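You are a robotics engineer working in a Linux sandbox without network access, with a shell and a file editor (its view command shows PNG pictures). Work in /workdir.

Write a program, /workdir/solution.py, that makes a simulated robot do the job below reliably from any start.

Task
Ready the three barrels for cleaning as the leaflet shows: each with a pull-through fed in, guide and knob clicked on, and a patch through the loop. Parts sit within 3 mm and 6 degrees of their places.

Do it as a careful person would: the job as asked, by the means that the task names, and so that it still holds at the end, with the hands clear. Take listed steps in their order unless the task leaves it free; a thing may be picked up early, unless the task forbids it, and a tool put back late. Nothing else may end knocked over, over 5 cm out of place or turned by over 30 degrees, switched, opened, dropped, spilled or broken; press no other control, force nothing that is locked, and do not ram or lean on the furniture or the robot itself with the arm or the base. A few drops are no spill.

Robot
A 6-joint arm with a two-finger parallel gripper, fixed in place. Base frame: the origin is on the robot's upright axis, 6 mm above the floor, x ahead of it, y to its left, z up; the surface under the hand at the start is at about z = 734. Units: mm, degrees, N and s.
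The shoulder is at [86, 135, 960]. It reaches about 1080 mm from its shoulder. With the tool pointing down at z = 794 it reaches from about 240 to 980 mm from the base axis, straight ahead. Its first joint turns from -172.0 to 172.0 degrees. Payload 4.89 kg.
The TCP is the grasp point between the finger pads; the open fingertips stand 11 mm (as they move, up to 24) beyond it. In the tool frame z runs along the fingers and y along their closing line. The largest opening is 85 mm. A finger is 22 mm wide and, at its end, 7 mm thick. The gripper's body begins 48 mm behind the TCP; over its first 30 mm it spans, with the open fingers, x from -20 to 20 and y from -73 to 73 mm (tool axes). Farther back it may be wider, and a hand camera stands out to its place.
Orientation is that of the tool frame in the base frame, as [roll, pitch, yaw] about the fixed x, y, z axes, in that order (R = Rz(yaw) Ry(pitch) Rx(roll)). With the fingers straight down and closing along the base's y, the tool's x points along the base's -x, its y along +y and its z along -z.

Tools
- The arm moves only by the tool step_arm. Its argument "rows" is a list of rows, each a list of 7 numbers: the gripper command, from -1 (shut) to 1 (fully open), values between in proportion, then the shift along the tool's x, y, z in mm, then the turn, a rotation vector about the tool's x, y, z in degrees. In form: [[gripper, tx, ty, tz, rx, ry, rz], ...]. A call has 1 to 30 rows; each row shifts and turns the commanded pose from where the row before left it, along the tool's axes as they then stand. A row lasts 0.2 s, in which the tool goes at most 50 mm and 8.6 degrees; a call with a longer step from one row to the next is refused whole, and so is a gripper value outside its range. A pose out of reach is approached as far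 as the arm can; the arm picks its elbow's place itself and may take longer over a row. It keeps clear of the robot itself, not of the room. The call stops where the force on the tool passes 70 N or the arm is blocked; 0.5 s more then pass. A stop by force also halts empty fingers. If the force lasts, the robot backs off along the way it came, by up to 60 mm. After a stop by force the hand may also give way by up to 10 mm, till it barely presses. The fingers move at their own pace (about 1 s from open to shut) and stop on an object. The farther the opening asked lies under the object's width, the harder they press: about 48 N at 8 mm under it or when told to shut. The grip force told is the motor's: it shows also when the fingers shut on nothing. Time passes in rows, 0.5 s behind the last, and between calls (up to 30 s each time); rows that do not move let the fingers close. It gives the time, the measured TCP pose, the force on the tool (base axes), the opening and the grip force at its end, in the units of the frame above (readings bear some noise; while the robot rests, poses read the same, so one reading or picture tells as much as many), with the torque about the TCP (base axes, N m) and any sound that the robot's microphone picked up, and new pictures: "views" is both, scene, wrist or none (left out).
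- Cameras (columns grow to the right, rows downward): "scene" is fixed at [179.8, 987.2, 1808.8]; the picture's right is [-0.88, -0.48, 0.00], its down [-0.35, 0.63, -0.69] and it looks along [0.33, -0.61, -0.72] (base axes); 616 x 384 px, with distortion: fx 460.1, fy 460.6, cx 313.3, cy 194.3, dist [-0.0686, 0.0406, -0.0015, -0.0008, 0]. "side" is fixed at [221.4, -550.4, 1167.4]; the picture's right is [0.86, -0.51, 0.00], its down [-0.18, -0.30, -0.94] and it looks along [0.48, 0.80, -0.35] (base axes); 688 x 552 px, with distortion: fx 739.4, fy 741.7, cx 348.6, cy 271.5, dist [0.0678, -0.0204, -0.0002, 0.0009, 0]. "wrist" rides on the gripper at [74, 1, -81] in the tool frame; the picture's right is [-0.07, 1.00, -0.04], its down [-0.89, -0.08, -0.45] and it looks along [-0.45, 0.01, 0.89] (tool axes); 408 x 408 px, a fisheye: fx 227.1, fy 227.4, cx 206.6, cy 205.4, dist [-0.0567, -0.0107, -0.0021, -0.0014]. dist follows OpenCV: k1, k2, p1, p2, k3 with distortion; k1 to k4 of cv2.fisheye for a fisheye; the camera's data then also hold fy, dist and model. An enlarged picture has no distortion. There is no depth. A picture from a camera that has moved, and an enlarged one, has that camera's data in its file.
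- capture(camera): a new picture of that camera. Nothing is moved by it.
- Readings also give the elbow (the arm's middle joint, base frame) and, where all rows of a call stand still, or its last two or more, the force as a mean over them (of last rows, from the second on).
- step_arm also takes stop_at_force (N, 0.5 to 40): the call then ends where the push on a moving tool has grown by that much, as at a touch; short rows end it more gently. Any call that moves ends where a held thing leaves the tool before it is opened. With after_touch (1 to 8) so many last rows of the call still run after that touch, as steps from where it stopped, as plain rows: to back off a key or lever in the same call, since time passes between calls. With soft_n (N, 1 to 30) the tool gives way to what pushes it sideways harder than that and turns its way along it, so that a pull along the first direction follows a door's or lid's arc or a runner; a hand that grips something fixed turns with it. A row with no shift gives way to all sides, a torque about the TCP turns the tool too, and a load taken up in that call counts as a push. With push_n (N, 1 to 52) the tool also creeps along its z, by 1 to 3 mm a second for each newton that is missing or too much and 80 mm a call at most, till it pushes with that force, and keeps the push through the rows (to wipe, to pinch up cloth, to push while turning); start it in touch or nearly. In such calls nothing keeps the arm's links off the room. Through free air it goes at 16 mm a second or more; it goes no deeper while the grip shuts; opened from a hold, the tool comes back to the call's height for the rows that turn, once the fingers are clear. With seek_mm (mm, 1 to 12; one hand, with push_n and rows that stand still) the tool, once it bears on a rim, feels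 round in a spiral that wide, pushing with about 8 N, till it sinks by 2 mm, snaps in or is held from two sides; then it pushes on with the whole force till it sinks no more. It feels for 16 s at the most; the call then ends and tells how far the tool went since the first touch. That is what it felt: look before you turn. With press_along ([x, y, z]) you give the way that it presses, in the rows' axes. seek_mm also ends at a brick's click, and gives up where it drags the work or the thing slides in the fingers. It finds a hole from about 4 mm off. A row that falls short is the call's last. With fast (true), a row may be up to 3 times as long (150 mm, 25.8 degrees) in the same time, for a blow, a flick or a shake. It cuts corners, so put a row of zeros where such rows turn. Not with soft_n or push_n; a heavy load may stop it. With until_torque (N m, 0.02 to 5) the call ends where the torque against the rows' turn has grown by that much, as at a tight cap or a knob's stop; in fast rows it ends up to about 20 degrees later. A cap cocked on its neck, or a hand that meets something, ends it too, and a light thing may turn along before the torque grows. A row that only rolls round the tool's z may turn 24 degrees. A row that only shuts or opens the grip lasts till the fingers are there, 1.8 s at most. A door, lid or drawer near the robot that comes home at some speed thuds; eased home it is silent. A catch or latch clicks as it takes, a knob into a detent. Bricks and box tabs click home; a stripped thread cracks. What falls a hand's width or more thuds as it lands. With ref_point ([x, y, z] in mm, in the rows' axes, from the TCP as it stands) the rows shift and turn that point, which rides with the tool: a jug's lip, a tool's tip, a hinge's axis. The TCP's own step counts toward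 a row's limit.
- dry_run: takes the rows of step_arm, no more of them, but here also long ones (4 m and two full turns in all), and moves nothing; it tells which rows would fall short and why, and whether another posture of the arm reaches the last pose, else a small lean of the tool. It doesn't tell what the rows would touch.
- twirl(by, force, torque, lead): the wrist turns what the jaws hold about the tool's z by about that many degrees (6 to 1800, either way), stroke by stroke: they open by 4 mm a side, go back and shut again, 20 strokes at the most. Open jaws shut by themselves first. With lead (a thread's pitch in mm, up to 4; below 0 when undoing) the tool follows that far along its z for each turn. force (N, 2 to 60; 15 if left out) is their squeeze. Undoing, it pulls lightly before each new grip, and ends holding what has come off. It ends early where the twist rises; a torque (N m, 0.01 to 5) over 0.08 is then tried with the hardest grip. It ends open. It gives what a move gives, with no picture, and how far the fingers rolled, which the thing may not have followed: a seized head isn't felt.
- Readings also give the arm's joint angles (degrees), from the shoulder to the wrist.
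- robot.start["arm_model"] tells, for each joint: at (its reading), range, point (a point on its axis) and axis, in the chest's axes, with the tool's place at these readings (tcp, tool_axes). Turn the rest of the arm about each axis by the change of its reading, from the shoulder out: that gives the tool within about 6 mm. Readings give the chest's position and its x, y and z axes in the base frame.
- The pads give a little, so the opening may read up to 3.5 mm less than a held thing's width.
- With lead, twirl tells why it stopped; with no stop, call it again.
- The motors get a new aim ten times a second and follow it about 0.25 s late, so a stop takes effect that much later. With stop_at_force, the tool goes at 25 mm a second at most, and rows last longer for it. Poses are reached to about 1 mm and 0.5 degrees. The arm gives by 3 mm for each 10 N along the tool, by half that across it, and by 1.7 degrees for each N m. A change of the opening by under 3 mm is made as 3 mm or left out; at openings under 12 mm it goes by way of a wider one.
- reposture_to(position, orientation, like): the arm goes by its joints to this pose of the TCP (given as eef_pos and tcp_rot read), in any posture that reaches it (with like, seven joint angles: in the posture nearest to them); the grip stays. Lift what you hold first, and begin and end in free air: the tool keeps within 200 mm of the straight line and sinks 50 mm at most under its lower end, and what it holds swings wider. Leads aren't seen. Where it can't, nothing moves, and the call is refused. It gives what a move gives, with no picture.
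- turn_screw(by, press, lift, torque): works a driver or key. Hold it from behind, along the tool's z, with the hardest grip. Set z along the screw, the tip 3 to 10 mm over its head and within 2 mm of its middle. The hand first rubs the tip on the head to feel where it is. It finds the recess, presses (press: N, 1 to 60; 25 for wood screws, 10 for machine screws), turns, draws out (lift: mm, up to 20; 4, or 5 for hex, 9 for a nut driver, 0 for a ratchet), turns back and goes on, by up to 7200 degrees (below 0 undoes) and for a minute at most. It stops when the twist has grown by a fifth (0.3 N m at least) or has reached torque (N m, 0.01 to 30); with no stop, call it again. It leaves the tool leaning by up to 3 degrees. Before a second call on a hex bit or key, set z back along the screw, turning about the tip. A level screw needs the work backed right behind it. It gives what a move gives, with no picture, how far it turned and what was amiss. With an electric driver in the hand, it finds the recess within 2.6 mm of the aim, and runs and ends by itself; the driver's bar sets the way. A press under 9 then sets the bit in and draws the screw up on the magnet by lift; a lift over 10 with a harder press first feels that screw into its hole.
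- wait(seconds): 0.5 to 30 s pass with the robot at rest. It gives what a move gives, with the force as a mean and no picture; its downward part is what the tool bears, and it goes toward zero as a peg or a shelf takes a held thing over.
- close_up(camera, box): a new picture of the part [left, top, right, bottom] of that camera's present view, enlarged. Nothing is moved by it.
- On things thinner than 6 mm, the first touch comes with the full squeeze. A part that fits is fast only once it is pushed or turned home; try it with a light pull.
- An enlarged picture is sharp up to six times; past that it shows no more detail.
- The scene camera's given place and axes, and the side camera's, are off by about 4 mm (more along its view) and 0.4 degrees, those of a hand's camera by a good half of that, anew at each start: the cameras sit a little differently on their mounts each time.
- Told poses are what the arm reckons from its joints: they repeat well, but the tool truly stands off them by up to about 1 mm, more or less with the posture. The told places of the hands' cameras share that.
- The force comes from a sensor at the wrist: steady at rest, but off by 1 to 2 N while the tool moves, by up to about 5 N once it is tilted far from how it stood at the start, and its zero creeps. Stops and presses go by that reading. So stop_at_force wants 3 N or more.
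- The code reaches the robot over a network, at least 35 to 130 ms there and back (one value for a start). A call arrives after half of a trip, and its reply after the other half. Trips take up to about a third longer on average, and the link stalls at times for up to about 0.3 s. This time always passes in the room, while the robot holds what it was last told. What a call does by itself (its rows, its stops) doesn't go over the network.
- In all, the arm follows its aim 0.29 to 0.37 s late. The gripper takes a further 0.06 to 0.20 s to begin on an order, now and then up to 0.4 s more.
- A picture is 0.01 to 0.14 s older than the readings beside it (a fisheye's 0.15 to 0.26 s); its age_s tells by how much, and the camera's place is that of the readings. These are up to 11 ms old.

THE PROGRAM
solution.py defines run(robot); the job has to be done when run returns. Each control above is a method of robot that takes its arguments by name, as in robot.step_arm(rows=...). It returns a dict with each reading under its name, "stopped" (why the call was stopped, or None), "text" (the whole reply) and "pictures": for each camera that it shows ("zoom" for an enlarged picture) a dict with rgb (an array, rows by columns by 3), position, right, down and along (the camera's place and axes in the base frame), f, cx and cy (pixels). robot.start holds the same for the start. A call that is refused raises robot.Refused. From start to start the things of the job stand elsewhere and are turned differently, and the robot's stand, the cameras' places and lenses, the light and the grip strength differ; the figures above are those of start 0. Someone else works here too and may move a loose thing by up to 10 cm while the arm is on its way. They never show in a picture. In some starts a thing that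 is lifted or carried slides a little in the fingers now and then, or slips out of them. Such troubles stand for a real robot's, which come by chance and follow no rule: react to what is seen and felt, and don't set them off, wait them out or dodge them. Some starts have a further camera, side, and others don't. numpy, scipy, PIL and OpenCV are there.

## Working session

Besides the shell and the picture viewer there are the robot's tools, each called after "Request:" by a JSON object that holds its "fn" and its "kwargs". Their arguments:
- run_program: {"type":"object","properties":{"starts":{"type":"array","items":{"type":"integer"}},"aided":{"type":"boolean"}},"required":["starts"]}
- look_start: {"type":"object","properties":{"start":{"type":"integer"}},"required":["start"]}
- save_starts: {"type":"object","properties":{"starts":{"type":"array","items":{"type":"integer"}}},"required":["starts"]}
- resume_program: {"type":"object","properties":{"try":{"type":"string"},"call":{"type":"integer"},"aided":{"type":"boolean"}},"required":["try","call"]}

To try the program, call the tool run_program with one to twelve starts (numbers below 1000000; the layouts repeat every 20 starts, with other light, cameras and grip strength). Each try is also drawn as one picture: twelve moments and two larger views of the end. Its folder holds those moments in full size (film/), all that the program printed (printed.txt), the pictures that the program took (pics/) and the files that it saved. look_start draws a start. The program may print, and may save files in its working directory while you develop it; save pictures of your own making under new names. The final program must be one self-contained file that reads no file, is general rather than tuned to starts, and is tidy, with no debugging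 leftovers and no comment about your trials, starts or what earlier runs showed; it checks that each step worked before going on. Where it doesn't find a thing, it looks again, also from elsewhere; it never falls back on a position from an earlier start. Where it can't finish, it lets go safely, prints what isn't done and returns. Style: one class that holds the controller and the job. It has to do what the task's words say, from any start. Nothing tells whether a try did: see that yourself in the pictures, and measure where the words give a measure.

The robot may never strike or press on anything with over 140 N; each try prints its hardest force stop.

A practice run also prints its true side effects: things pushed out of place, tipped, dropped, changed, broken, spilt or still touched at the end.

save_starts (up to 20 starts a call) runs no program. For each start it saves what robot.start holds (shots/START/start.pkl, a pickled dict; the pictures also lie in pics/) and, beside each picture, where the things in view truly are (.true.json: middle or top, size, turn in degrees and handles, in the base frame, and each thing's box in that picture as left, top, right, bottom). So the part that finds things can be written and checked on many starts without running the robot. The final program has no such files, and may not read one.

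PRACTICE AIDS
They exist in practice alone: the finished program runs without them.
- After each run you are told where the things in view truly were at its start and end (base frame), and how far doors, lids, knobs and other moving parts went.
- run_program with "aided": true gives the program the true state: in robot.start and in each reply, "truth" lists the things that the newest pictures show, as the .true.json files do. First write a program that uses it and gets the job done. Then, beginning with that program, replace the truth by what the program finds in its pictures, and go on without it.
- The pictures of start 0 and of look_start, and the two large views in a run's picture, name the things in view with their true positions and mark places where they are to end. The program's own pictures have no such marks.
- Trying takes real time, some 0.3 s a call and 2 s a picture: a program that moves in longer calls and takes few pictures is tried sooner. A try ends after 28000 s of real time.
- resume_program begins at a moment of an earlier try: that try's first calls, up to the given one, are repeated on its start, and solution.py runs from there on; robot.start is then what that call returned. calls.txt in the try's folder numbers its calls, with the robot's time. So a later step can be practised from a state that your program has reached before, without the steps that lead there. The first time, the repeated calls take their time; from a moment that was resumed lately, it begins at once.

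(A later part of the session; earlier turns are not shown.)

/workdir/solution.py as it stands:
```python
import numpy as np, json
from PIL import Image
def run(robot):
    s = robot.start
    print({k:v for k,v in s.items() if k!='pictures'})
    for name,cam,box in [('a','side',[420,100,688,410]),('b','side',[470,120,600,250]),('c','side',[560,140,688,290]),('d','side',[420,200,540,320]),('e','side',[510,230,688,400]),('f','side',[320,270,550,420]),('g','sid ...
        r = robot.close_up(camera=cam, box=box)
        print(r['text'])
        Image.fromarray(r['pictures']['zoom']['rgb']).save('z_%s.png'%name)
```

View /workdir/v/m0.png

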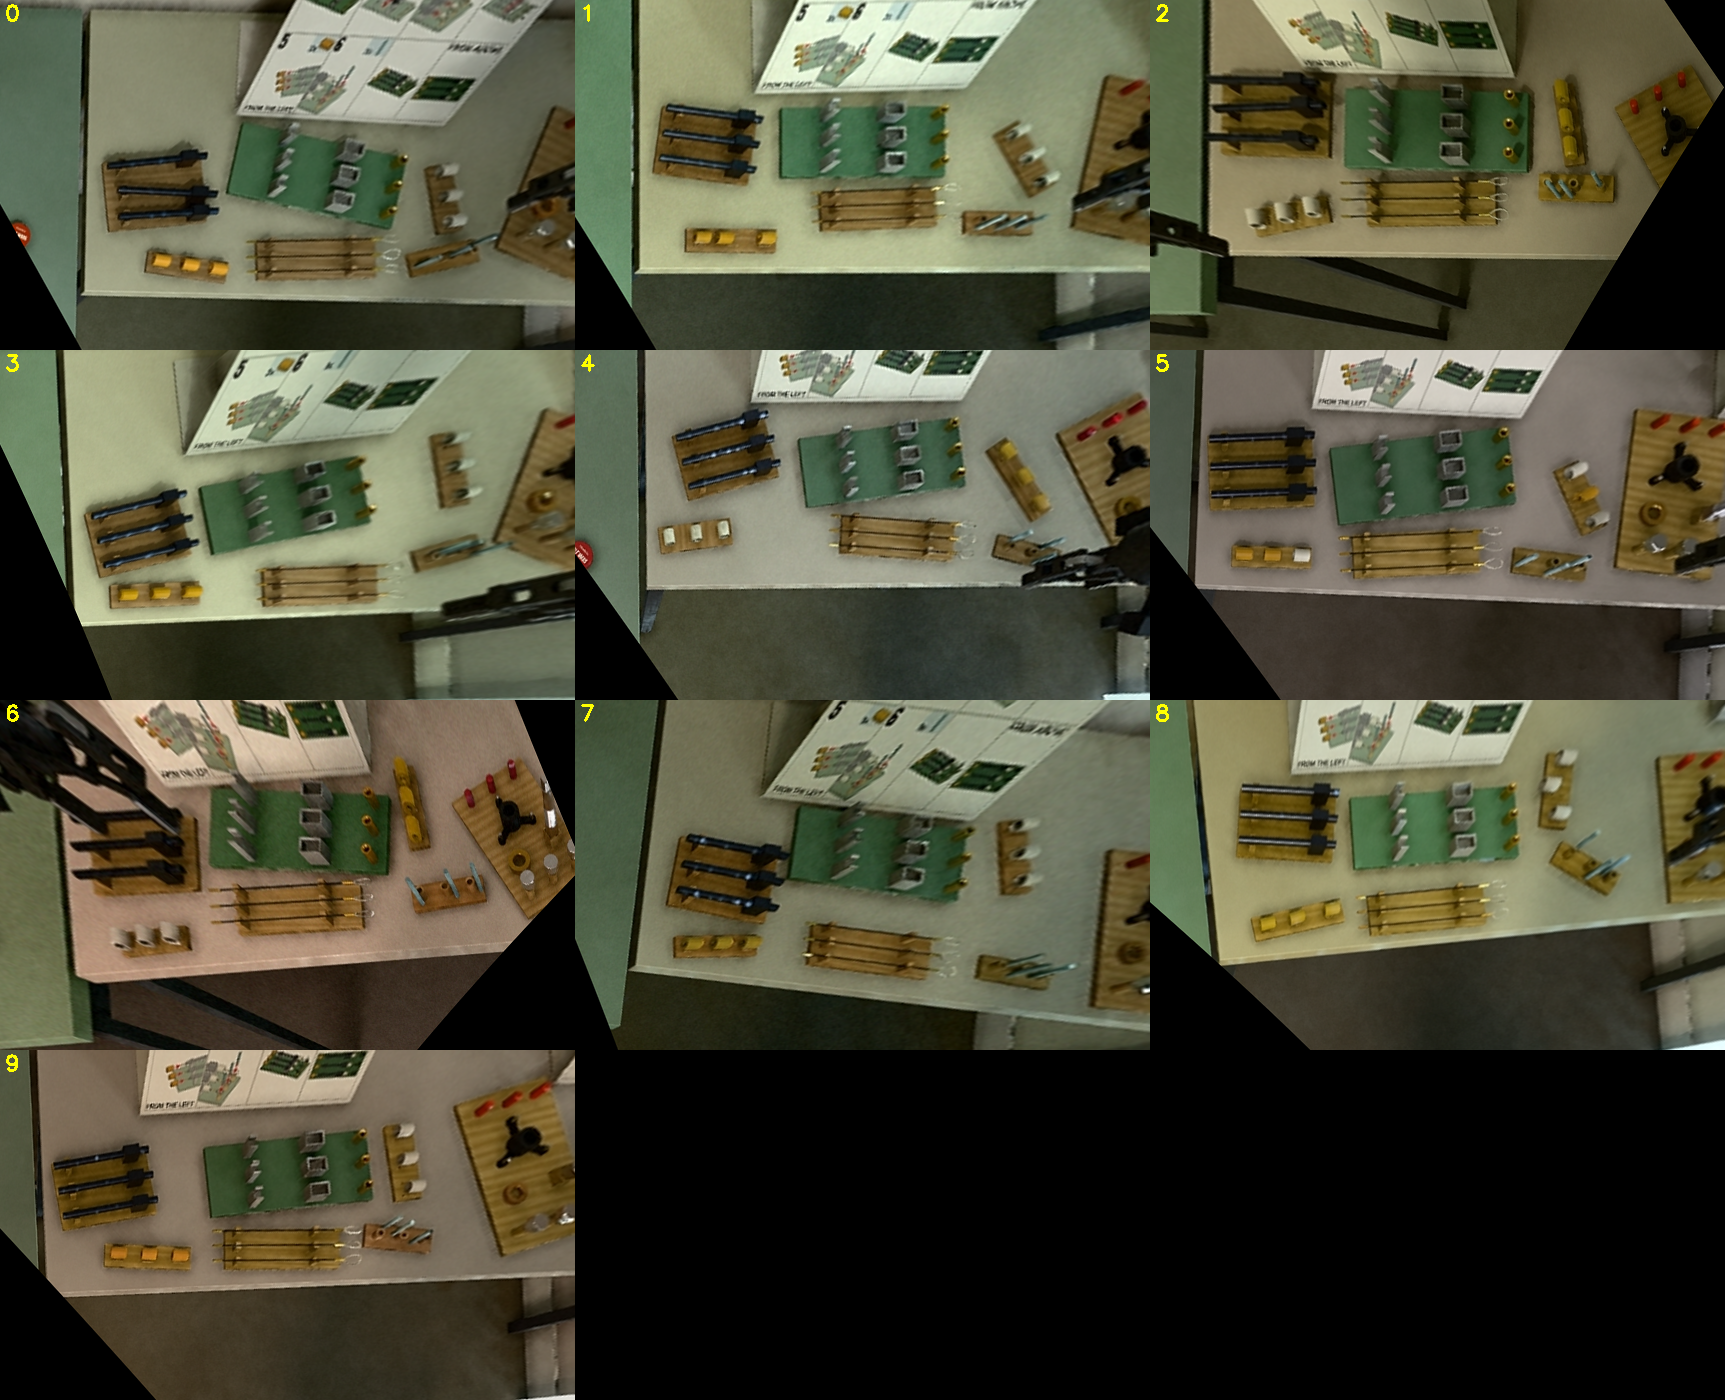

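View /workdir/v/m1.png

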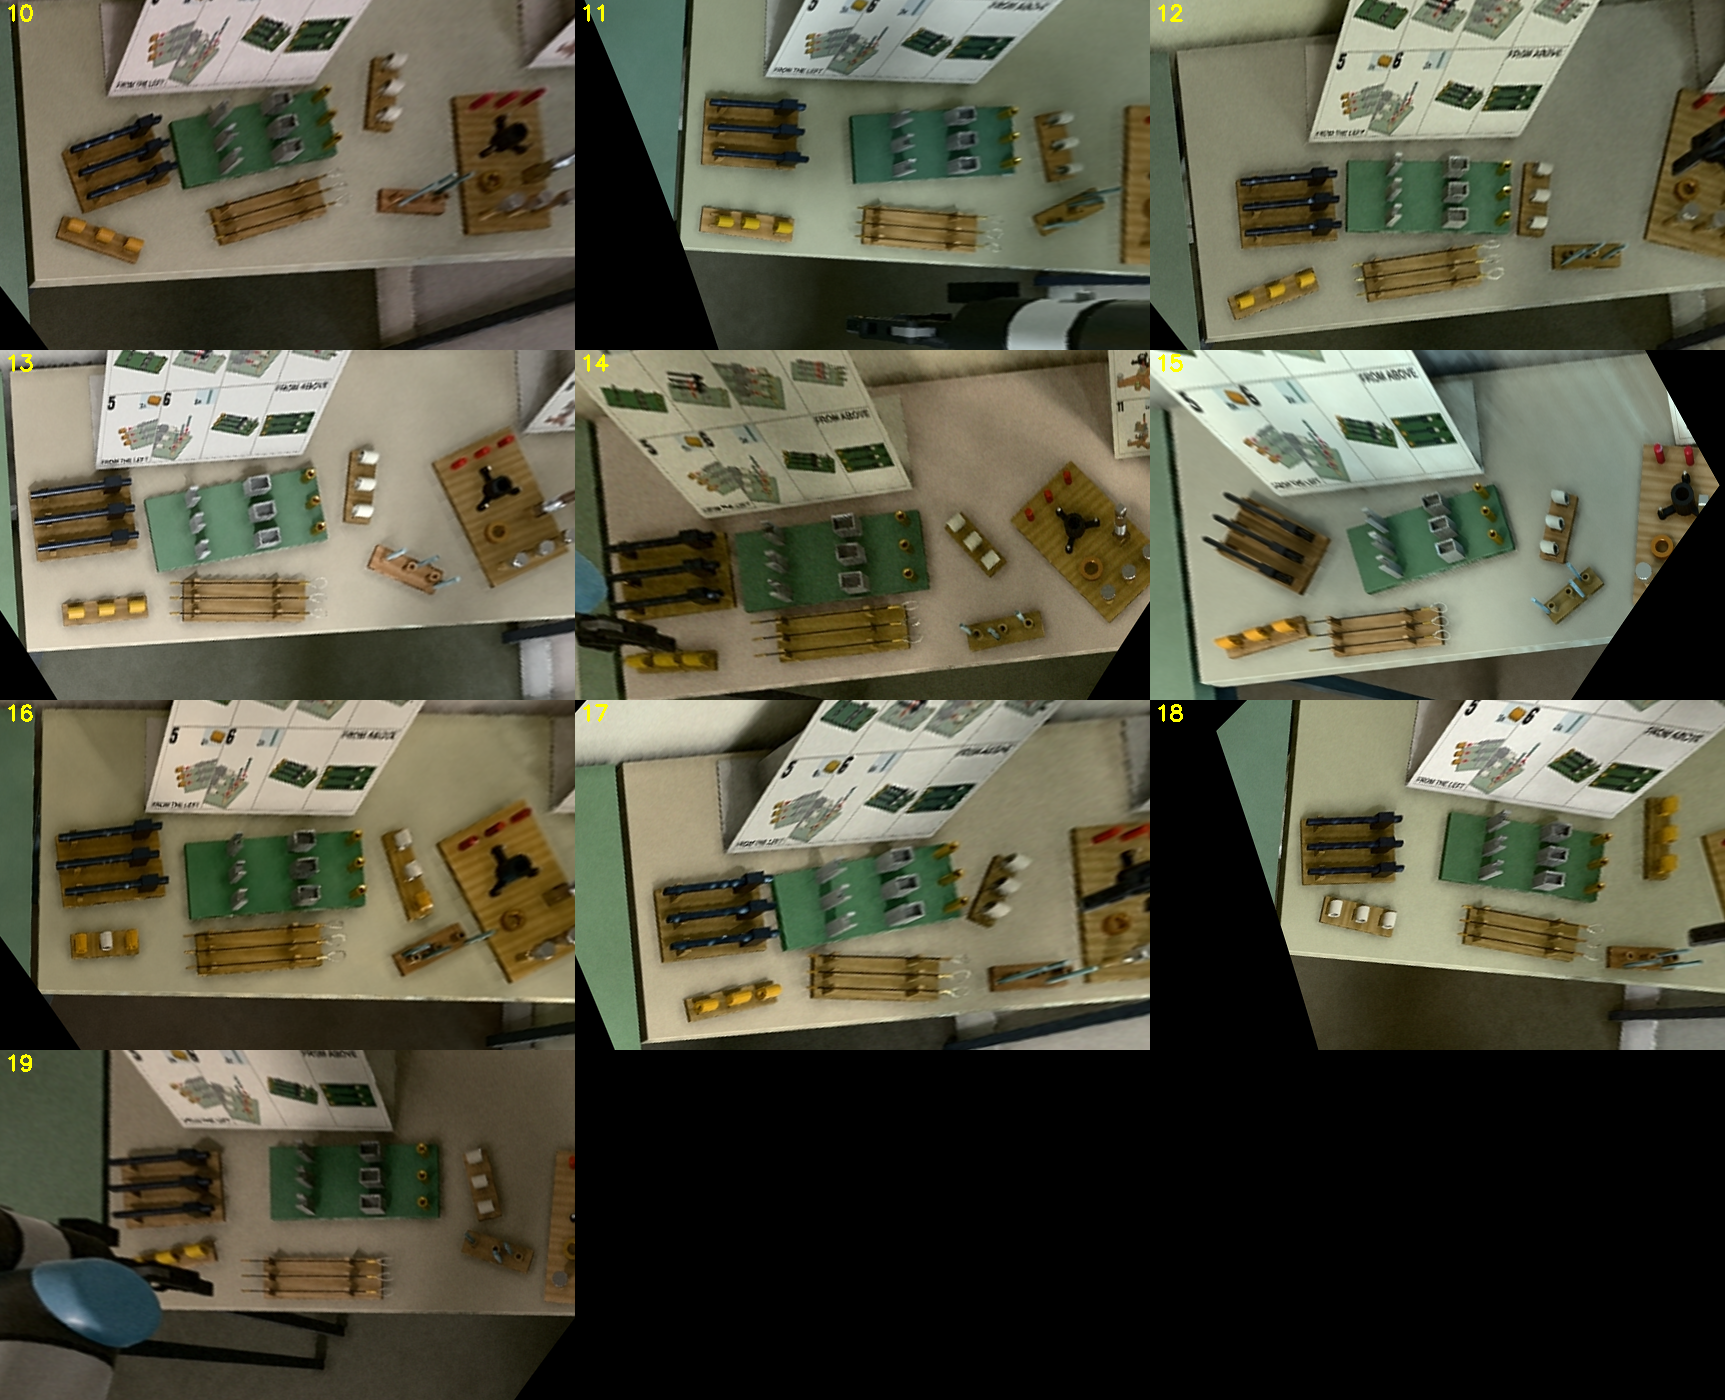

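```bash
cd /workdir; cat > base.py <<'EOF'
import numpy as np, json, pickle, cv2
from PIL import Image
from scipy.spatial.transform import Rotation as Rot
np.set_printoptions(precision=2, suppress=True, linewidth=200)
def down(yaw, lean=0.0):
    """tool pointing down, tool x (camera side) at heading yaw"""
    c,s=np.cos(np.radians(yaw)),np.sin(np.radians(yaw))
    return np.array([[c,s,0],[s,-c,0],[0,0,-1.0]])@Rot.from_euler('y',lean,degrees=True).as_matrix()
class B:
    def __init__(s,robot):
        s.r=robot; s.take(robot.start); s.cp=s.p.copy(); s.cR=s.R.copy(); s.g=1.0; s.n=0
        s.truth=robot.start.get('truth')
        w=robot.start['pictures'].get('wrist') or robot.capture(camera='wrist')['pictures']['wrist']
        s.w=w
        s.camp=s.R.T@(np.array(w['position'])-s.p); s.camR=s.R.T@np.array([w['right'],w['down'],w['along']]).T
    def take(s,o):
        s.o=o; s.p=np.array(o['eef_pos']); s.R=Rot.from_euler('xyz',o['tcp_rot'],degrees=True).as_matrix()
        if o.get('truth'): s.truth=o['truth']
    def T(s,name): return [t for t in s.truth if t['name']==name]
    def go(s,p,R=None,w=None,step=40,still=0,**k):
        if R is None: R=s.cR
        if w is not None: s.g=w/42.5-1
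        p=np.array(p,float); rv=Rot.from_matrix(s.cR.T@R).as_rotvec(degrees=True)
        n=max(1,int(np.ceil(np.linalg.norm(p-s.cp)/step)),int(np.ceil(np.linalg.norm(rv)/8)))
        d=(p-s.cp)/n; rows=[]; Rc=s.cR; dR=Rot.from_rotvec(rv/n,degrees=True).as_matrix()
        for i in range(n):
            rows.append([s.g,*(Rc.T@d),*(rv/n)]); Rc=Rc@dR
        rows+=[[s.g,0,0,0,0,0,0]]*still
        rows=[[float(x) for x in r] for r in rows]
        for i in range(0,len(rows),30):
            s.take(s.r.step_arm(rows=rows[i:i+30],**k))
            if s.o['stopped']: break
        if s.o['stopped']: s.cp=s.p.copy(); s.cR=s.R.copy()
        else: s.cp=p; s.cR=R
        o=s.o
        extra=[l for l in o['text'].split('\n') if not l.startswith(('clock','eef_pos','tcp_rot','force','moment','grip_','joint','elbow','chest'))]
        print('go',p,'err',s.p-p,Rot.from_matrix(s.R@R.T).as_rotvec(degrees=True),'F',o['force'],'M',o['moment'],'w',o['grip_width'],o['grip_force'],'t',o['clock'],extra)
        return s.o
    def fish(s,P):
        c=s.camR.T@(s.R.T@(np.array(P,float)-s.p)-s.camp); w=s.w
        r=np.hypot(c[0],c[1]); th=np.arctan2(r,c[2]); k=w['dist']
        td=th*(1+k[0]*th**2+k[1]*th**4+k[2]*th**6+k[3]*th**8)
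        return np.array([w['cx']+w['f']*td*c[0]/r, w['cy']+w['fy']*td*c[1]/r]),np.linalg.norm(c)
    def zoom(s,P,size,name=None):
        uv,d=s.fish(P); h=s.w['f']*np.arctan(size/2/d)
        box=[uv[0]-h,uv[1]-h,uv[0]+h,uv[1]+h]
        o=s.r.close_up(camera='wrist',box=[int(round(np.clip(x,0,408))) for x in box]); z=o['pictures']['zoom']
        s.save(z,name); 
        if o.get('truth'): s.ztruth=o['truth']
        return z
    def zoomfix(s,cam,P,size,name=None):
        p=s.fixed[cam]
        c=np.array([p['right'],p['down'],p['along']])@(np.array(P,float)-p['position'])
        K=np.array([[p['f'],0,p['cx']],[0,p['fy'],p['cy']],[0,0,1]])
        uv=cv2.projectPoints(c[None],np.zeros(3),np.zeros(3),K,np.array(p['dist'],float))[0].ravel(); h=p['f']*size/2/c[2]
        o=s.r.close_up(camera=cam,box=[int(x) for x in (uv[0]-h,uv[1]-h*.7,uv[0]+h,uv[1]+h*.7)]); s.save(o['pictures']['zoom'],name)
        return o
    def cap(s,name=None,cam='wrist'):
        o=s.r.capture(camera=cam); s.save(o['pictures'][cam],name)
        if o.get('truth'): s.truth=o['truth']
        if not hasattr(s,'fixed'): s.fixed={}
        s.fixed[cam]=o['pictures'][cam]
        return o['pictures'][cam]
    def save(s,z,name):
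        if name:
            Image.fromarray(z['rgb']).save(name+'.png'); pickle.dump(dict(z,p=s.p,R=s.R),open(name+'.pkl','wb'))
EOF
cat > e.py <<'EOF'
def run(robot):
    b=B(robot); print(b.camp,b.camR)
    T=b.truth
    def cam_over(P,yaw,h,name,size,off=0):
        R=down(yaw); c=np.array(P,float)+[0,0,h]+R[:,0]*off
        b.go(c-R@b.camp,R,still=1); b.cap(name+'_w'); z=b.zoom(P,size,name); print({k:v for k,v in z.items() if k!='rgb'},z['rgb'].shape, b.o['joint angles'])
    cam_over([753,162,758],180,300,'stand',380,60)
    cam_over([745,120,765],180,190,'pocket',150,30)
    b.zoom([745,120,765],60,'pocket2')
    cam_over([720,20,760],-100,190,'cup',150,30)
    b.zoom([720,20,760],50,'cup2')
    cam_over([707,-97,753],-81,170,'guideA',60,150)
    cam_over([707,-97,753],-180,170,'guideT',60,0)
    cam_over([707,-97,753],99,170,'guideB',60,150)
    cam_over([585,30,757],180,170,'loop',100,0)
    cam_over([585,300,757],180,170,'tip',80,0)
    cam_over([570,423,754],80,170,'knobA',60,150)
    cam_over([570,423,754],180,170,'knobT',60,0)
    cam_over([570,423,754],-100,170,'knobB',60,150)
    cam_over([710,472,757],180,220,'barrel',240,30)
EOF
cat base.py e.py > solution.py
cat > mont.py <<'EOF'
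import sys,glob,numpy as np,cv2,os
from PIL import Image
def mont(files,out,cols=4,size=408):
    t=[]
    for f in files:
        im=np.array(Image.open(f).convert('RGB')); h,w=im.shape[:2]; k=size/max(h,w)
        im=cv2.resize(im,(round(w*k),round(h*k)),interpolation=cv2.INTER_AREA if k<1 else cv2.INTER_CUBIC); 
        cv2.putText(im,os.path.basename(f)[:-4],(3,14),0,0.5,(255,255,0),1); t.append(im)
    H=max(i.shape[0] for i in t)
    t=[np.pad(i,((0,H-i.shape[0]),(0,size-i.shape[1]),(0,0))) for i in t]
    while len(t)%cols: t.append(np.zeros_like(t[0]))
    Image.fromarray(np.vstack([np.hstack(t[i:i+cols]) for i in range(0,len(t),cols)])).save(out)
if __name__=='__main__':
    mont(sys.argv[3:],'/workdir/v/m.png',int(sys.argv[1]),int(sys.argv[2]))
EOF
```

```text
(no output)
```

Request:
{"fn": "run_program", "kwargs": {"starts": [0], "aided": true}}

```text
start 0: the program ran to its end; ended at 37 s after 38 calls; force stops 0; side effects: none; picture: runs/003_start0/film.png
truly, at the start (base frame, mm): cleaning stand middle [753.0, 162.0, 758.0], turned -103.0 degrees; pistol barrel middle [667.0, 471.0, 757.0], turned -86.0 degrees; pull-through middle [557.0, 161.0, 757.0], turned 1.0 degrees; rolled patch middle [569.0, -37.0, 768.0], turned -85.0 degrees; pistol barrel middle [710.0, 472.0, 757.0], turned -92.0 degrees; pull-through middle [585.0, 161.0, 757.0], turned -179.0 degrees; rolled patch middle [588.0, -95.0, 768.0], turned 24.0 degrees; pistol barrel middle [772.0, 492.0, 757.0], turned -84.0 degrees; pull-through middle [616.0, 162.0, 757.0], turned 1.0 degrees; rolled patch middle [611.0, -145.0, 768.0], turned 24.0 degrees; bore guide middle [657.0, -105.0, 753.0], turned -81.0 degrees; pull knob middle [578.0, 479.0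, 754.0], turned 144.0 degrees; bore guide middle [707.0, -97.0, 753.0], turned -81.0 degrees; pull knob middle [570.0, 423.0, 754.0], turned 170.0 degrees; bore guide middle [757.0, -89.0, 753.0], turned -81.0 degrees; pull knob middle [561.0, 366.0, 754.0], turned 170.0 degrees
truly, at the end (base frame, mm): cleaning stand middle [753.0, 162.0, 758.0], turned -103.0 degrees; pistol barrel middle [667.0, 471.0, 757.0], turned -86.0 degrees; pull-through middle [557.0, 161.0, 757.0], turned 1.0 degrees; rolled patch middle [569.0, -37.0, 768.0], turned -85.0 degrees; pistol barrel middle [710.0, 472.0, 757.0], turned -92.0 degrees; pull-through middle [585.0, 161.0, 757.0], turned -179.0 degrees; rolled patch middle [588.0, -95.0, 768.0], turned 24.0 degrees; pistol barrel middle [772.0, 492.0, 757.0], turned -84.0 degrees; pull-through middle [616.0, 162.0, 757.0], turned 1.0 degrees; rolled patch middle [611.0, -145.0, 768.0], turned 24.0 degrees; bore guide middle [657.0, -105.0, 753.0], turned -81.0 degrees; pull knob middle [578.0, 479.0, 754.0], turned 144.0 degrees; bore guide middle [707.0, -97.0, 753.0], turned -81.0 degrees; pull knob middle [570.0, 423.0, 754.0], turned 170.0 degrees; bore guide middle [757.0, -89.0, 753.0], turned -81.0 degrees; pull knob middle [561.0, 366.0, 754.0], turned 170.0 degrees
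 0.08, -0.44, -0.89]), 'f': 1420.8, 'cx': 180.6, 'cy': -179.7, 'age_s': 0.207} (408, 408, 3) [-14.0, 29.8, 0.0, 98.9, 129.0, 90.0, 66.9]
go [656.6  27.7 845.8] err [-0.8  0.3 -0.2] [-0.1 -0.2 -0.2] F [0.0, -0.1, 0.2] M [0.04, 0.01, 0.0] w 85.2 0.0 t 20.0 []
{'position': array([583.7,  30.5, 926.8]), 'right': array([0.07, 1.  , 0.04]), 'down': array([ 0.89, -0.08,  0.45]), 'along': array([ 0.45,  0.  , -0.89]), 'f': 467.9, 'cx': 234.2, 'cy': 487.6, 'age_s': 0.227} (408, 408, 3) [-10.3, 25.6, 0.0, 105.2, 131.0, 90.1, -10.1]
go [656.6 297.7 845.8] err [-0.1  1.1  0.4] [-0.1 -0.2 -0.2] F [-0.2, -0.1, -0.2] M [0.04, -0.02, -0.01] w 85.2 0.0 t 22.5 []
{'position': array([584.3, 301.3, 926.9]), 'right': array([0.07, 1.  , 0.04]), 'down': array([ 0.89, -0.08,  0.45]), 'along': array([ 0.45,  0.  , -0.89]), 'f': 611.9, 'cx': 245.1, 'cy': 551.8, 'age_s': 0.204} (408, 408, 3) [15.1, 33.3, 0.0, 92.1, 125.6, 90.2, 15.3]
go [581.35 500.61 842.8 ] err [-0.65  0.39  0.7 ] [-0.18  0.13 -0.2 ] F [-0.2, 0.0, 0.0] M [0.01, -0.04, -0.01] w 85.2 0.0 t 26.2 []
{'position': array([595.7, 571.2, 924.4]), 'right': array([ 0.97, -0.24,  0.04]), 'down': array([-0.23, -0.86,  0.45]), 'along': array([-0.07, -0.45, -0.89]), 'f': 1399.7, 'cx': 174.5, 'cy': -171.0, 'age_s': 0.2} (408, 408, 3) [33.2, 40.0, 0.0, 80.5, 120.4, 90.1, 133.4]
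go [641.6 420.7 842.8] err [0.  0.1 0.4] [ 0.2  0.1 -0.1] F [0.0, 0.1, 0.2] M [0.02, 0.0, -0.01] w 85.2 0.0 t 29.9 []
{'position': array([570.1, 423. , 924.1]), 'right': array([0.07, 1.  , 0.04]), 'down': array([ 0.89, -0.08,  0.45]), 'along': array([ 0.45,  0.01, -0.89]), 'f': 843.4, 'cx': 251.1, 'cy': 654.6, 'age_s': 0.22} (408, 408, 3) [25.1, 39.4, 0.0, 81.8, 121.1, 89.8, 25.2]
go [558.65 345.39 842.8 ] err [-0.45  0.31  0.8 ] [ 0.21  0.06 -0.1 ] F [0.1, 0.1, -0.3] M [0.02, 0.01, -0.01] w 85.2 0.0 t 33.2 []
{'position': array([543.1, 275.1, 924.3]), 'right': array([-0.97,  0.24,  0.04]), 'down': array([0.23, 0.86, 0.45]), 'along': array([ 0.07,  0.45, -0.89]), 'f': 1426.9, 'cx': 184.0, 'cy': -174.3, 'age_s': 0.217} (408, 408, 3) [21.9, 26.9, 0.0, 103.5, 130.4, 89.8, -58.0]
go [751.6 469.7 895.8] err [-1.2  0.8 -0. ] [-0.2  0.  -0.2] F [-0.5, 0.0, 0.0] M [0.01, -0.07, -0.01] w 85.2 0.1 t 36.5 []
{'position': array([679., 473., 977.]), 'right': array([0.07, 1.  , 0.04]), 'down': array([ 0.89, -0.08,  0.45]), 'along': array([ 0.45,  0.  , -0.89]), 'f': 232.6, 'cx': 223.5, 'cy': 353.8, 'age_s': 0.203} (408, 408, 3) [25.1, 53.3, 0.0, 48.0, 101.1, 90.2, 25.3]
```

```bash
cd /workdir/runs/003_start0; grep -v position printed.txt; python3 ../../mont.py 4 408 stand.png pocket.png pocket2.png cup.png cup2.png guideA.png guideT.png guideB.png loop.png tip.png knobA.png knobT.png knobB.png barrel.png stand_w.png loop_w.png
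```

```text
[ 71.6   2.3 -81.2] [[-0.07 -0.89 -0.45]
 [ 1.   -0.08  0.01]
 [-0.04 -0.45  0.89]]
go [764.6 159.7 976.8] err [ 0.1  0.7 -0.2] [0.  0.1 0. ] F [-0.8, 0.2, 0.1] M [-0.01, -0.12, 0.01] w 85.2 0.1 t 2.2 []
go [786.6 117.7 873.8] err [-0.4  0.2  0.3] [0. 0. 0.] F [-0.6, 0.1, -0.1] M [0.0, -0.08, 0.0] w 85.2 0.1 t 3.9 []
go [729.49  60.57 868.8 ] err [-0.79  0.23 -0.1 ] [ 0.1  -0.02  0.1 ] F [-0.3, 0.5, 0.3] M [-0.04, -0.04, -0.02] w 85.2 0.1 t 7.3 []
go [ 721.54 -174.07  841.8 ] err [-0.64 -0.33 -0.1 ] [-0.11  0.08  0.1 ] F [-0.2, 0.5, 0.3] M [-0.03, -0.04, -0.03] w 85.2 0.0 t 9.8 []
go [778.6 -99.3 841.8] err [-0.1  0.5 -0. ] [ 0.   0.2 -0.1] F [0.0, -0.3, -0.1] M [0.05, 0.0, -0.01] w 85.2 0.1 t 13.4 []
go [692.46 -19.93 841.8 ] err [-0.36  0.23 -0.  ] [-0.07 -0.21  0.  ] F [-0.4, -0.1, 0.1] M [0.04, -0.04, -0.01] w 85.2 0.1 t 16.7 []
go [656.6  27.7 845.8] err [-0.8  0.3 -0.2] [-0.1 -0.2 -0.2] F [0.0, -0.1, 0.2] M [0.04, 0.01, 0.0] w 85.2 0.0 t 20.0 []
go [656.6 297.7 845.8] err [-0.1  1.1  0.4] [-0.1 -0.2 -0.2] F [-0.2, -0.1, -0.2] M [0.04, -0.02, -0.01] w 85.2 0.0 t 22.5 []
go [581.35 500.61 842.8 ] err [-0.65  0.39  0.7 ] [-0.18  0.13 -0.2 ] F [-0.2, 0.0, 0.0] M [0.01, -0.04, -0.01] w 85.2 0.0 t 26.2 []
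go [641.6 420.7 842.8] err [0.  0.1 0.4] [ 0.2  0.1 -0.1] F [0.0, 0.1, 0.2] M [0.02, 0.0, -0.01] w 85.2 0.0 t 29.9 []
go [558.65 345.39 842.8 ] err [-0.45  0.31  0.8 ] [ 0.21  0.06 -0.1 ] F [0.1, 0.1, -0.3] M [0.02, 0.01, -0.01] w 85.2 0.0 t 33.2 []
go [751.6 469.7 895.8] err [-1.2  0.8 -0. ] [-0.2  0.  -0.2] F [-0.5, 0.0, 0.0] M [0.01, -0.07, -0.01] w 85.2 0.1 t 36.5 []
```

View /workdir/v/m.png

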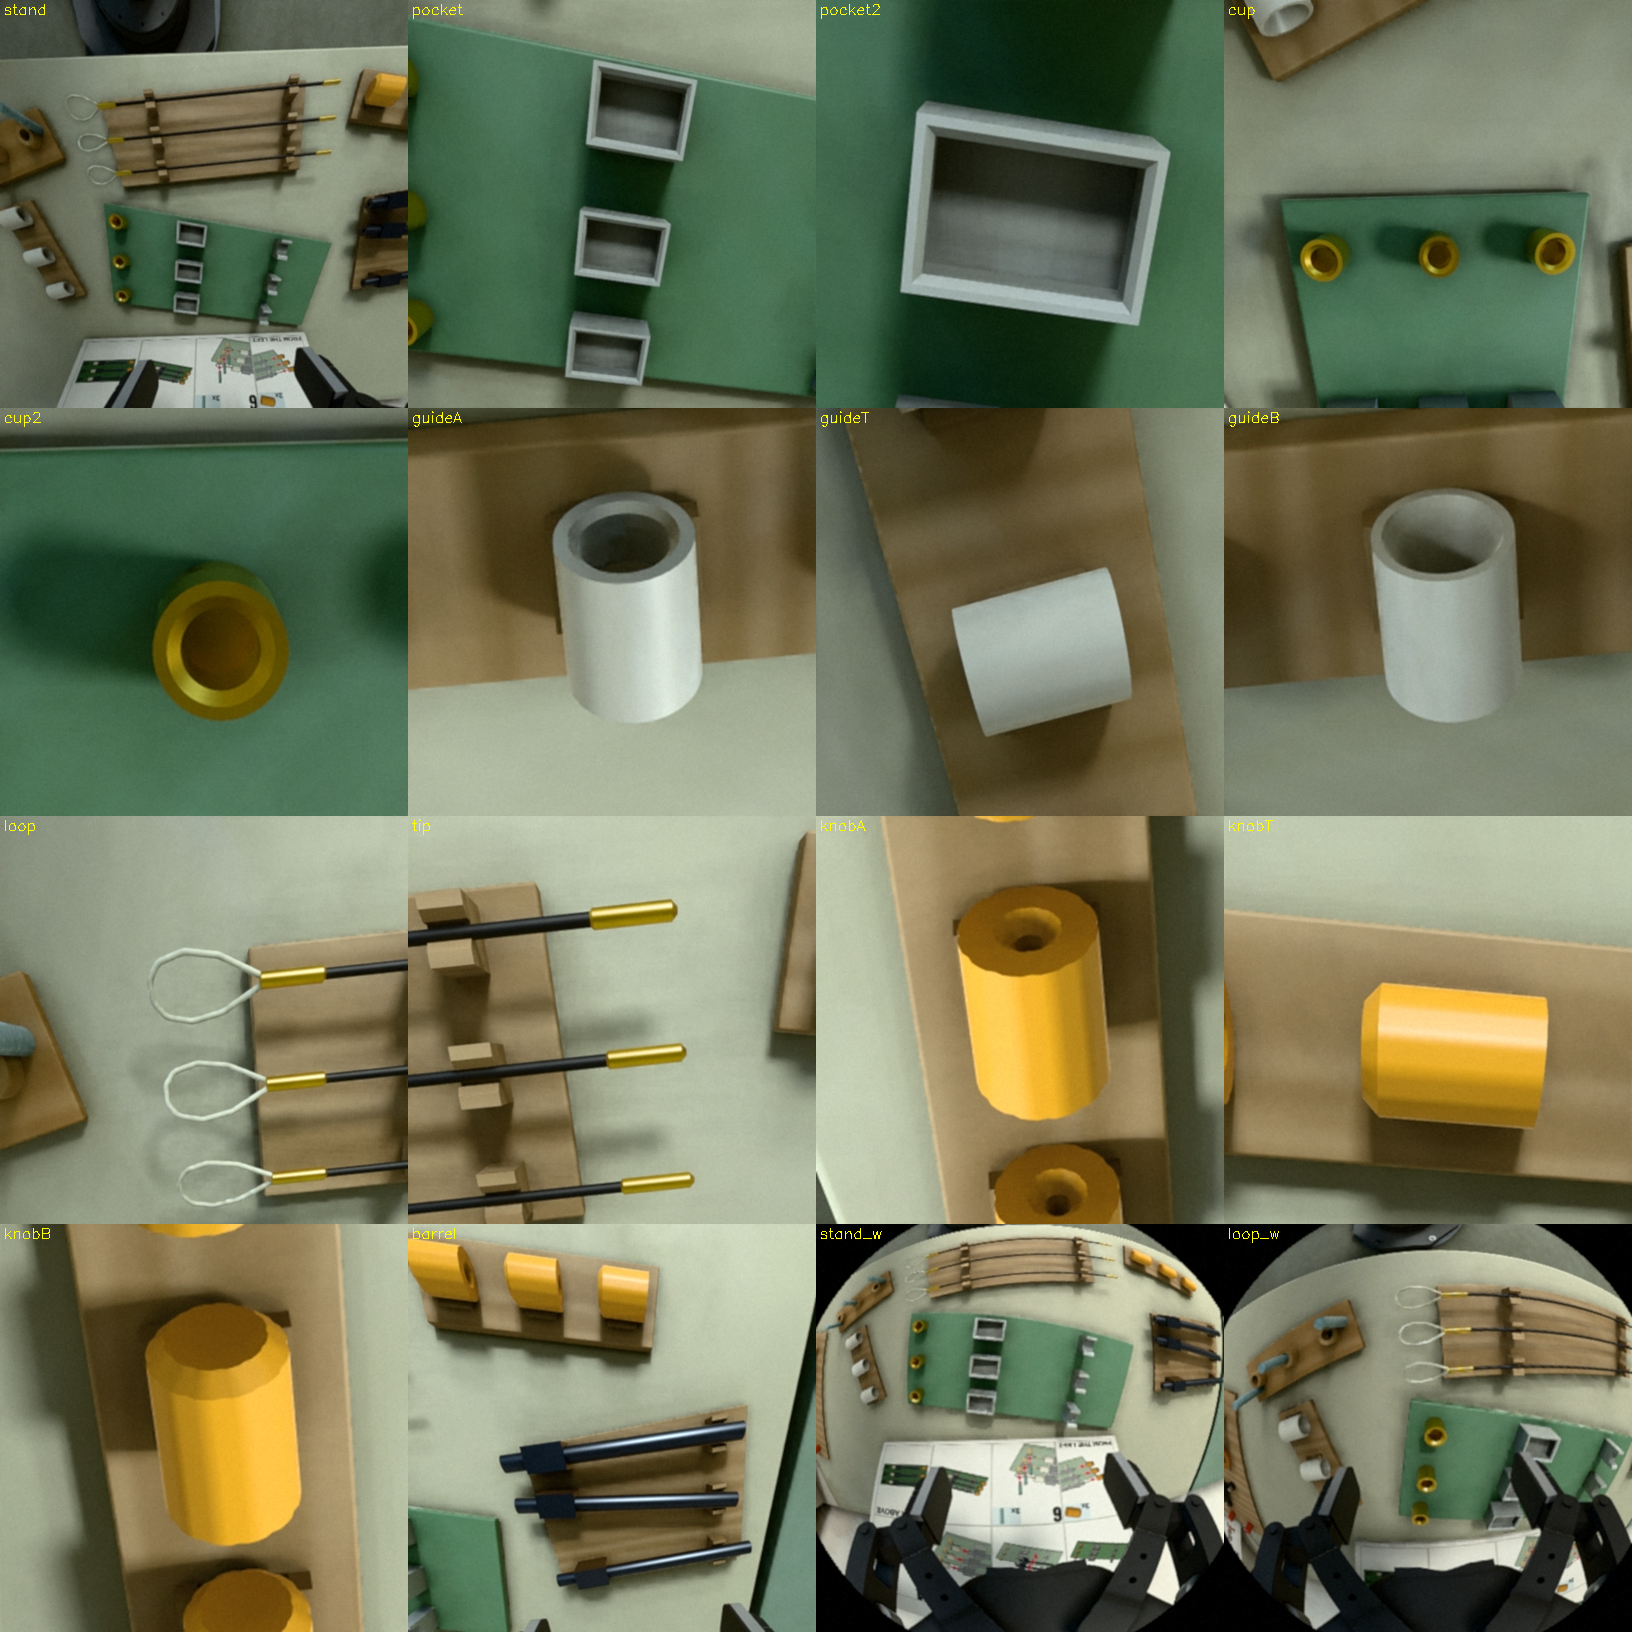

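```bash
cd /workdir; cat > tools.py <<'EOF'
import numpy as np, pickle, cv2
from PIL import Image
np.set_printoptions(precision=2, suppress=True, linewidth=200)
def L(f): return pickle.load(open(f,'rb'))
def axes(z): return np.array([z['right'],z['down'],z['along']],float)
def ray(z,uv):
    d=np.array([(uv[0]-z['cx'])/z['f'],(uv[1]-z['cy'])/z['f'],1])@axes(z); return np.array(z['position'],float),d/np.linalg.norm(d)
def onz(z,uv,h):
    o,d=ray(z,uv); return o+d*(h-o[2])/d[2]
def tri(obs):
    A=0;b=0
    for z,uv in obs:
        o,d=ray(z,uv); M=np.eye(3)-np.outer(d,d); A=A+M; b=b+M@o
    return np.linalg.solve(A,b)
def proj(z,P):
    c=(np.asarray(P,float)-z['position'])@axes(z).T
    if z.get('model')=='fisheye':
        r=np.hypot(c[...,0],c[...,1])+1e-9; th=np.arctan2(r,c[...,2]); k=z['dist']
        td=th*(1+k[0]*th**2+k[1]*th**4+k[2]*th**6+k[3]*th**8)
        return np.stack([z['cx']+z['f']*td*c[...,0]/r,z['cy']+z['fy']*td*c[...,1]/r],-1)
    return np.stack([z['cx']+z['f']*c[...,0]/c[...,2],z['cy']+z['f']*c[...,1]/c[...,2]],-1)
def plane(z,o,ex,ey,xr,yr,res,grid=10):
    xs=np.arange(*xr,res); ys=np.arange(yr[1],yr[0],-res); X,Y=np.meshgrid(xs,ys)
    P=np.array(o,float)+X[...,None]*np.array(ex)+Y[...,None]*np.array(ey)
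    uv=proj(z,P).astype(np.float32); im=cv2.remap(z['rgb'],uv[...,0],uv[...,1],cv2.INTER_CUBIC)
    if grid:
        ov=im.copy()
        for x in np.arange(np.ceil(xr[0]/grid)*grid,xr[1],grid):
            u=int(round((x-xr[0])/res)); cv2.line(ov,(u,0),(u,im.shape[0]),(255,0,255),1); cv2.putText(im,'%d'%x,(u+1,10),0,0.33,(255,255,0),1); cv2.putText(ov,'%d'%x,(u+1,10),0,0.33,(255,255,0),1)
        for y in np.arange(np.ceil(yr[0]/grid)*grid,yr[1],grid):
            v=int(round((yr[1]-y)/res)); cv2.line(ov,(0,v),(im.shape[1],v),(255,0,255),1); cv2.putText(im,'%d'%y,(0,v-1),0,0.33,(255,255,0),1); cv2.putText(ov,'%d'%y,(0,v-1),0,0.33,(255,255,0),1)
        im=cv2.addWeighted(im,0.75,ov,0.25,0)
    return im
def H(y): return np.array([np.cos(np.radians(y)),np.sin(np.radians(y)),0])
def S(im,f='/workdir/v/m.png'): Image.fromarray(im).save(f)
EOF
cat > /tmp/a.py <<'EOF'
from tools import *
d='runs/003_start0/'
ex,ey=H(-103),H(-13); o=np.array([753,162,734.])
def st(P): return np.array([(P-o)@ex,(P-o)@ey,P[2]-o[2]])
a,b,c,c2,p2=[L(d+n+'.pkl') for n in ('stand','pocket','cup','cup2','pocket2')]
print('cup',st(tri([(a,(121,262)),(c2,(221,242))])),[st(onz(c,uv,763)) for uv in [(98,260),(216,256),(331,254)]])
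for h in (765,770):
  print([st(onz(p2,uv,h)) for uv in [(101,110),(354,152),(323,325),(85,291)]])
  print([st(onz(b,uv,h)) for uv in [(234,110),(214,248),(200,350)]])
print([st(onz(a,uv,782)) for uv in [(284,248),(274,284),(266,316)]])
print([st(onz(a,uv,744)) for uv in [(104,204),(331,243),(301,325),(108,305)]])
EOF
PYTHONPATH=. python3 /tmp/a.py
cat > e.py <<'EOF'
def run(robot):
    b=B(robot)
    o=np.array([753,162,734.]); ex=down(-103)[:,0]; ey=down(-13)[:,0]
    def W(x,y,z): return o+x*ex+y*ey+[0,0,z]
    def cam_over(P,yaw,h,off=0,lean=0):
        R=down(yaw,lean); c=np.array(P,float)+[0,0,h]+down(yaw)[:,0]*off
        b.go(c-R@b.camp,R,still=2)
    for w in (85,50,25,0):
        b.go(b.cp,w=w,still=7)
        b.zoom(b.p+b.R@[0,0,0],max(50,w+25),'fing%d'%w); b.cap('fw%d'%w)
    b.go(b.cp,w=85,still=5)
    for i,yaw in enumerate((77,167,257)):
        cam_over(W(50,0,30),yaw,180,100); b.zoom(W(50,0,30),60,'pk%d'%i); b.zoom(W(50,0,30),150,'pks%d'%i)
        cam_over(W(150,0,25),yaw,180,100); b.zoom(W(152,0,25),55,'cp%d'%i); b.zoom(W(150,0,25),150,'cps%d'%i)
        cam_over(W(-85,0,35),yaw,180,100); b.zoom(W(-85,0,30),60,'fk%d'%i); b.zoom(W(-110,0,25),170,'fks%d'%i)
        cam_over([710,400,757],yaw,180,100); b.zoom([708,400,757],70,'bl%d'%i); 
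        cam_over([713,550,757],yaw,180,100); b.zoom([713,550,757],70,'mz%d'%i); 
EOF
cat base.py e.py > solution.py
```

```text
Traceback (most recent call last):
  File "/tmp/a.py", line 1, in <module>
    from tools import *
  File "/workdir/tools.py", line 1, in <module>
    import numpy as np, pickle, cv2
ModuleNotFoundError: No module named 'cv2'
```

Request:
{"fn": "run_program", "kwargs": {"starts": [0], "aided": true}}

```text
start 0: the program ran to its end; ended at 51 s after 52 calls; force stops 0; side effects: none; picture: runs/004_start0/film.png
truly, at the start (base frame, mm): cleaning stand middle [753.0, 162.0, 758.0], turned -103.0 degrees; pistol barrel middle [667.0, 471.0, 757.0], turned -86.0 degrees; pull-through middle [557.0, 161.0, 757.0], turned 1.0 degrees; rolled patch middle [569.0, -37.0, 768.0], turned -85.0 degrees; pistol barrel middle [710.0, 472.0, 757.0], turned -92.0 degrees; pull-through middle [585.0, 161.0, 757.0], turned -179.0 degrees; rolled patch middle [588.0, -95.0, 768.0], turned 24.0 degrees; pistol barrel middle [772.0, 492.0, 757.0], turned -84.0 degrees; pull-through middle [616.0, 162.0, 757.0], turned 1.0 degrees; rolled patch middle [611.0, -145.0, 768.0], turned 24.0 degrees; bore guide middle [657.0, -105.0, 753.0], turned -81.0 degrees; pull knob middle [578.0, 479.0, 754.0], turned 144.0 degrees; bore guide middle [707.0, -97.0, 753.0], turned -81.0 degrees; pull knob middle [570.0, 423.0, 754.0], turned 170.0 degrees; bore guide middle [757.0, -89.0, 753.0], turned -81.0 degrees; pull knob middle [561.0, 366.0, 754.0], turned 170.0 degrees
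truly, at the end (base frame, mm): cleaning stand middle [753.0, 162.0, 758.0], turned -103.0 degrees; pistol barrel middle [667.0, 471.0, 757.0], turned -86.0 degrees; pull-through middle [557.0, 161.0, 757.0], turned 1.0 degrees; rolled patch middle [569.0, -37.0, 768.0], turned -85.0 degrees; pistol barrel middle [710.0, 472.0, 757.0], turned -92.0 degrees; pull-through middle [585.0, 161.0, 757.0], turned -179.0 degrees; rolled patch middle [588.0, -95.0, 768.0], turned 24.0 degrees; pistol barrel middle [772.0, 492.0, 757.0], turned -84.0 degrees; pull-through middle [616.0, 162.0, 757.0], turned 1.0 degrees; rolled patch middle [611.0, -145.0, 768.0], turned 24.0 degrees; bore guide middle [657.0, -105.0, 753.0], turned -81.0 degrees; pull knob middle [578.0, 479.0, 754.0], turned 144.0 degrees; bore guide middle [707.0, -97.0, 753.0], turned -81.0 degrees; pull knob middle [570.0, 423.0, 754.0], turned 170.0 degrees; bore guide middle [757.0, -89.0, 753.0], turned -81.0 degrees; pull knob middle [561.0, 366.0, 754.0], turned 170.0 degrees
0] w 85.2 0.0 t 14.7 ['mean force: [0.04, -0.02, 0.04]']
go [745.9  141.47 862.8 ] err [-0.    0.33  0.6 ] [ 0.19 -0.04  0.1 ] F [-0.3, 0.3, -0.2] M [-0.03, -0.05, -0.02] w 85.2 0.0 t 18.4 ['mean force: [0.1, 0.24, -0.07]']
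go [723.4   44.03 857.8 ] err [ 0.5  -0.03  0.6 ] [ 0.19 -0.04  0.1 ] F [-0.3, 0.3, 0.3] M [-0.02, -0.04, 0.0] w 85.2 0.0 t 20.3 ['mean force: [-0.42, -0.24, 0.22]']
go [776.27 273.01 867.8 ] err [-0.27  0.49  0.3 ] [0.02 0.1  0.1 ] F [-0.6, -0.1, 0.0] M [0.03, -0.08, 0.0] w 85.2 0.2 t 22.8 ['mean force: [-0.19, 0.51, 0.15]']
go [714.15 428.19 855.8 ] err [-0.45  0.31  0.2 ] [-0.  -0.   0.1] F [0.0, 0.0, 0.2] M [0.02, 0.0, -0.01] w 85.2 0.0 t 25.0 ['mean force: [-0.14, 0.44, 0.17]']
go [717.15 578.19 855.8 ] err [-0.35  0.01  0.5 ] [-0.  -0.   0.1] F [-0.1, -0.1, 0.0] M [0.03, -0.02, 0.0] w 85.2 0.0 t 27.0 ['mean force: [-0.2, 0.43, 0.33]']
go [713.56 117.43 862.8 ] err [ 0.44 -0.13  1.5 ] [-0.05  0.22  0.  ] F [-0.4, 0.2, 0.5] M [0.0, -0.07, -0.03] w 85.2 0.0 t 30.6 ['mean force: [-0.15, -0.36, 0.29]']
go [691.07  19.99 857.8 ] err [0.33 0.41 0.8 ] [-0.05  0.22 -0.1 ] F [-0.5, 0.4, 0.0] M [-0.05, -0.07, -0.01] w 85.2 0.0 t 32.5 ['mean force: [-0.69, -0.34, 0.06]']
go [743.93 248.97 867.8 ] err [-0.13  0.53  1.1 ] [-0.02 -0.1  -0.1 ] F [-0.1, 0.3, 0.0] M [-0.02, -0.03, 0.0] w 85.2 0.1 t 35.0 ['mean force: [-0.09, 0.82, -0.02]']
go [681.81 404.15 855.8 ] err [-0.61  0.05  1.1 ] [-0.02 -0.1  -0.1 ] F [-0.3, 0.1, 0.3] M [0.02, -0.06, -0.02] w 85.2 0.1 t 37.2 ['mean force: [-0.45, 0.5, 0.44]']
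go [684.81 554.15 855.8 ] err [-0.71  0.25  0.7 ] [-0.02 -0.1  -0.1 ] F [-0.8, 0.0, 0.4] M [0.03, -0.12, -0.01] w 85.2 0.1 t 39.2 ['mean force: [-0.54, 0.52, 0.25]']
go [737.6   85.09 862.8 ] err [ 0.1  -0.19  1.1 ] [-0. -0.  0.] F [-0.4, 0.2, 0.0] M [-0.01, -0.07, 0.0] w 85.2 0.0 t 42.8 ['mean force: [-0.25, -0.33, 0.21]']
go [715.11 -12.35 857.8 ] err [0.59 0.05 1.2 ] [-0. -0.  0.] F [-0.3, 0.7, 0.3] M [-0.09, -0.04, -0.02] w 85.2 0.0 t 44.7 ['mean force: [-0.26, 0.04, 0.16]']
go [767.97 216.63 867.8 ] err [0.33 0.27 1.2 ] [-0.  -0.  -0.1] F [-0.1, -0.5, 0.5] M [0.09, -0.04, -0.01] w 85.2 0.0 t 47.2 ['mean force: [-0.21, 0.42, 0.29]']
go [705.85 371.81 855.8 ] err [-0.25 -0.01  1.3 ] [-0.  -0.  -0.1] F [0.1, -0.4, 0.5] M [0.08, 0.0, 0.01] w 85.2 0.1 t 49.5 ['mean force: [-0.19, 0.04, 0.15]']
go [708.85 521.81 855.8 ] err [-0.85 -0.11  0.9 ] [-0. -0.  0.] F [-0.4, 0.0, 0.2] M [0.01, -0.07, -0.01] w 85.2 0.0 t 51.4 ['mean force: [-0.26, 0.47, 0.37]']
```

```bash
cd /workdir/runs/004_start0; head -5 printed.txt; python3 ../../mont.py 4 408 fing85.png fing25.png fing0.png fw0.png pk0.png cp0.png fk0.png fk1.png bl1.png bl2.png mz0.png mz1.png
```

```text
go [ 559.2   39.5 1025.9] err [0.  0.  0.1] [0. 0. 0.] F [0.1, 0.0, -0.2] M [-0.01, 0.01, 0.0] w 85.2 0.1 t 2.2 ['mean force: [0.01, 0.0, 0.01]']
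go [ 559.2   39.5 1025.9] err [0.  0.  0.1] [0. 0. 0.] F [0.1, -0.1, 0.1] M [0.02, 0.01, 0.0] w 50.4 0.1 t 5.1 ['mean force: [0.02, 0.01, 0.0]']
go [ 559.2   39.5 1025.9] err [0. 0. 0.] [0. 0. 0.] F [-0.1, 0.1, 0.1] M [-0.02, 0.0, 0.0] w 25.2 0.1 t 8.4 ['mean force: [0.04, 0.01, 0.03]']
go [ 559.2   39.5 1025.9] err [0. 0. 0.] [0. 0. 0.] F [0.1, 0.1, 0.1] M [-0.01, 0.02, 0.0] w 0.0 35.0 t 11.5 ['mean force: [0.03, -0.02, 0.03]']
go [ 559.2   39.5 1025.9] err [0. 0. 0.] [0. 0. 0.] F [0.2, 0.1, -0.1] M [-0.02, 0.03, 0.0] w 85.2 0.0 t 14.7 ['mean force: [0.04, -0.02, 0.04]']
```

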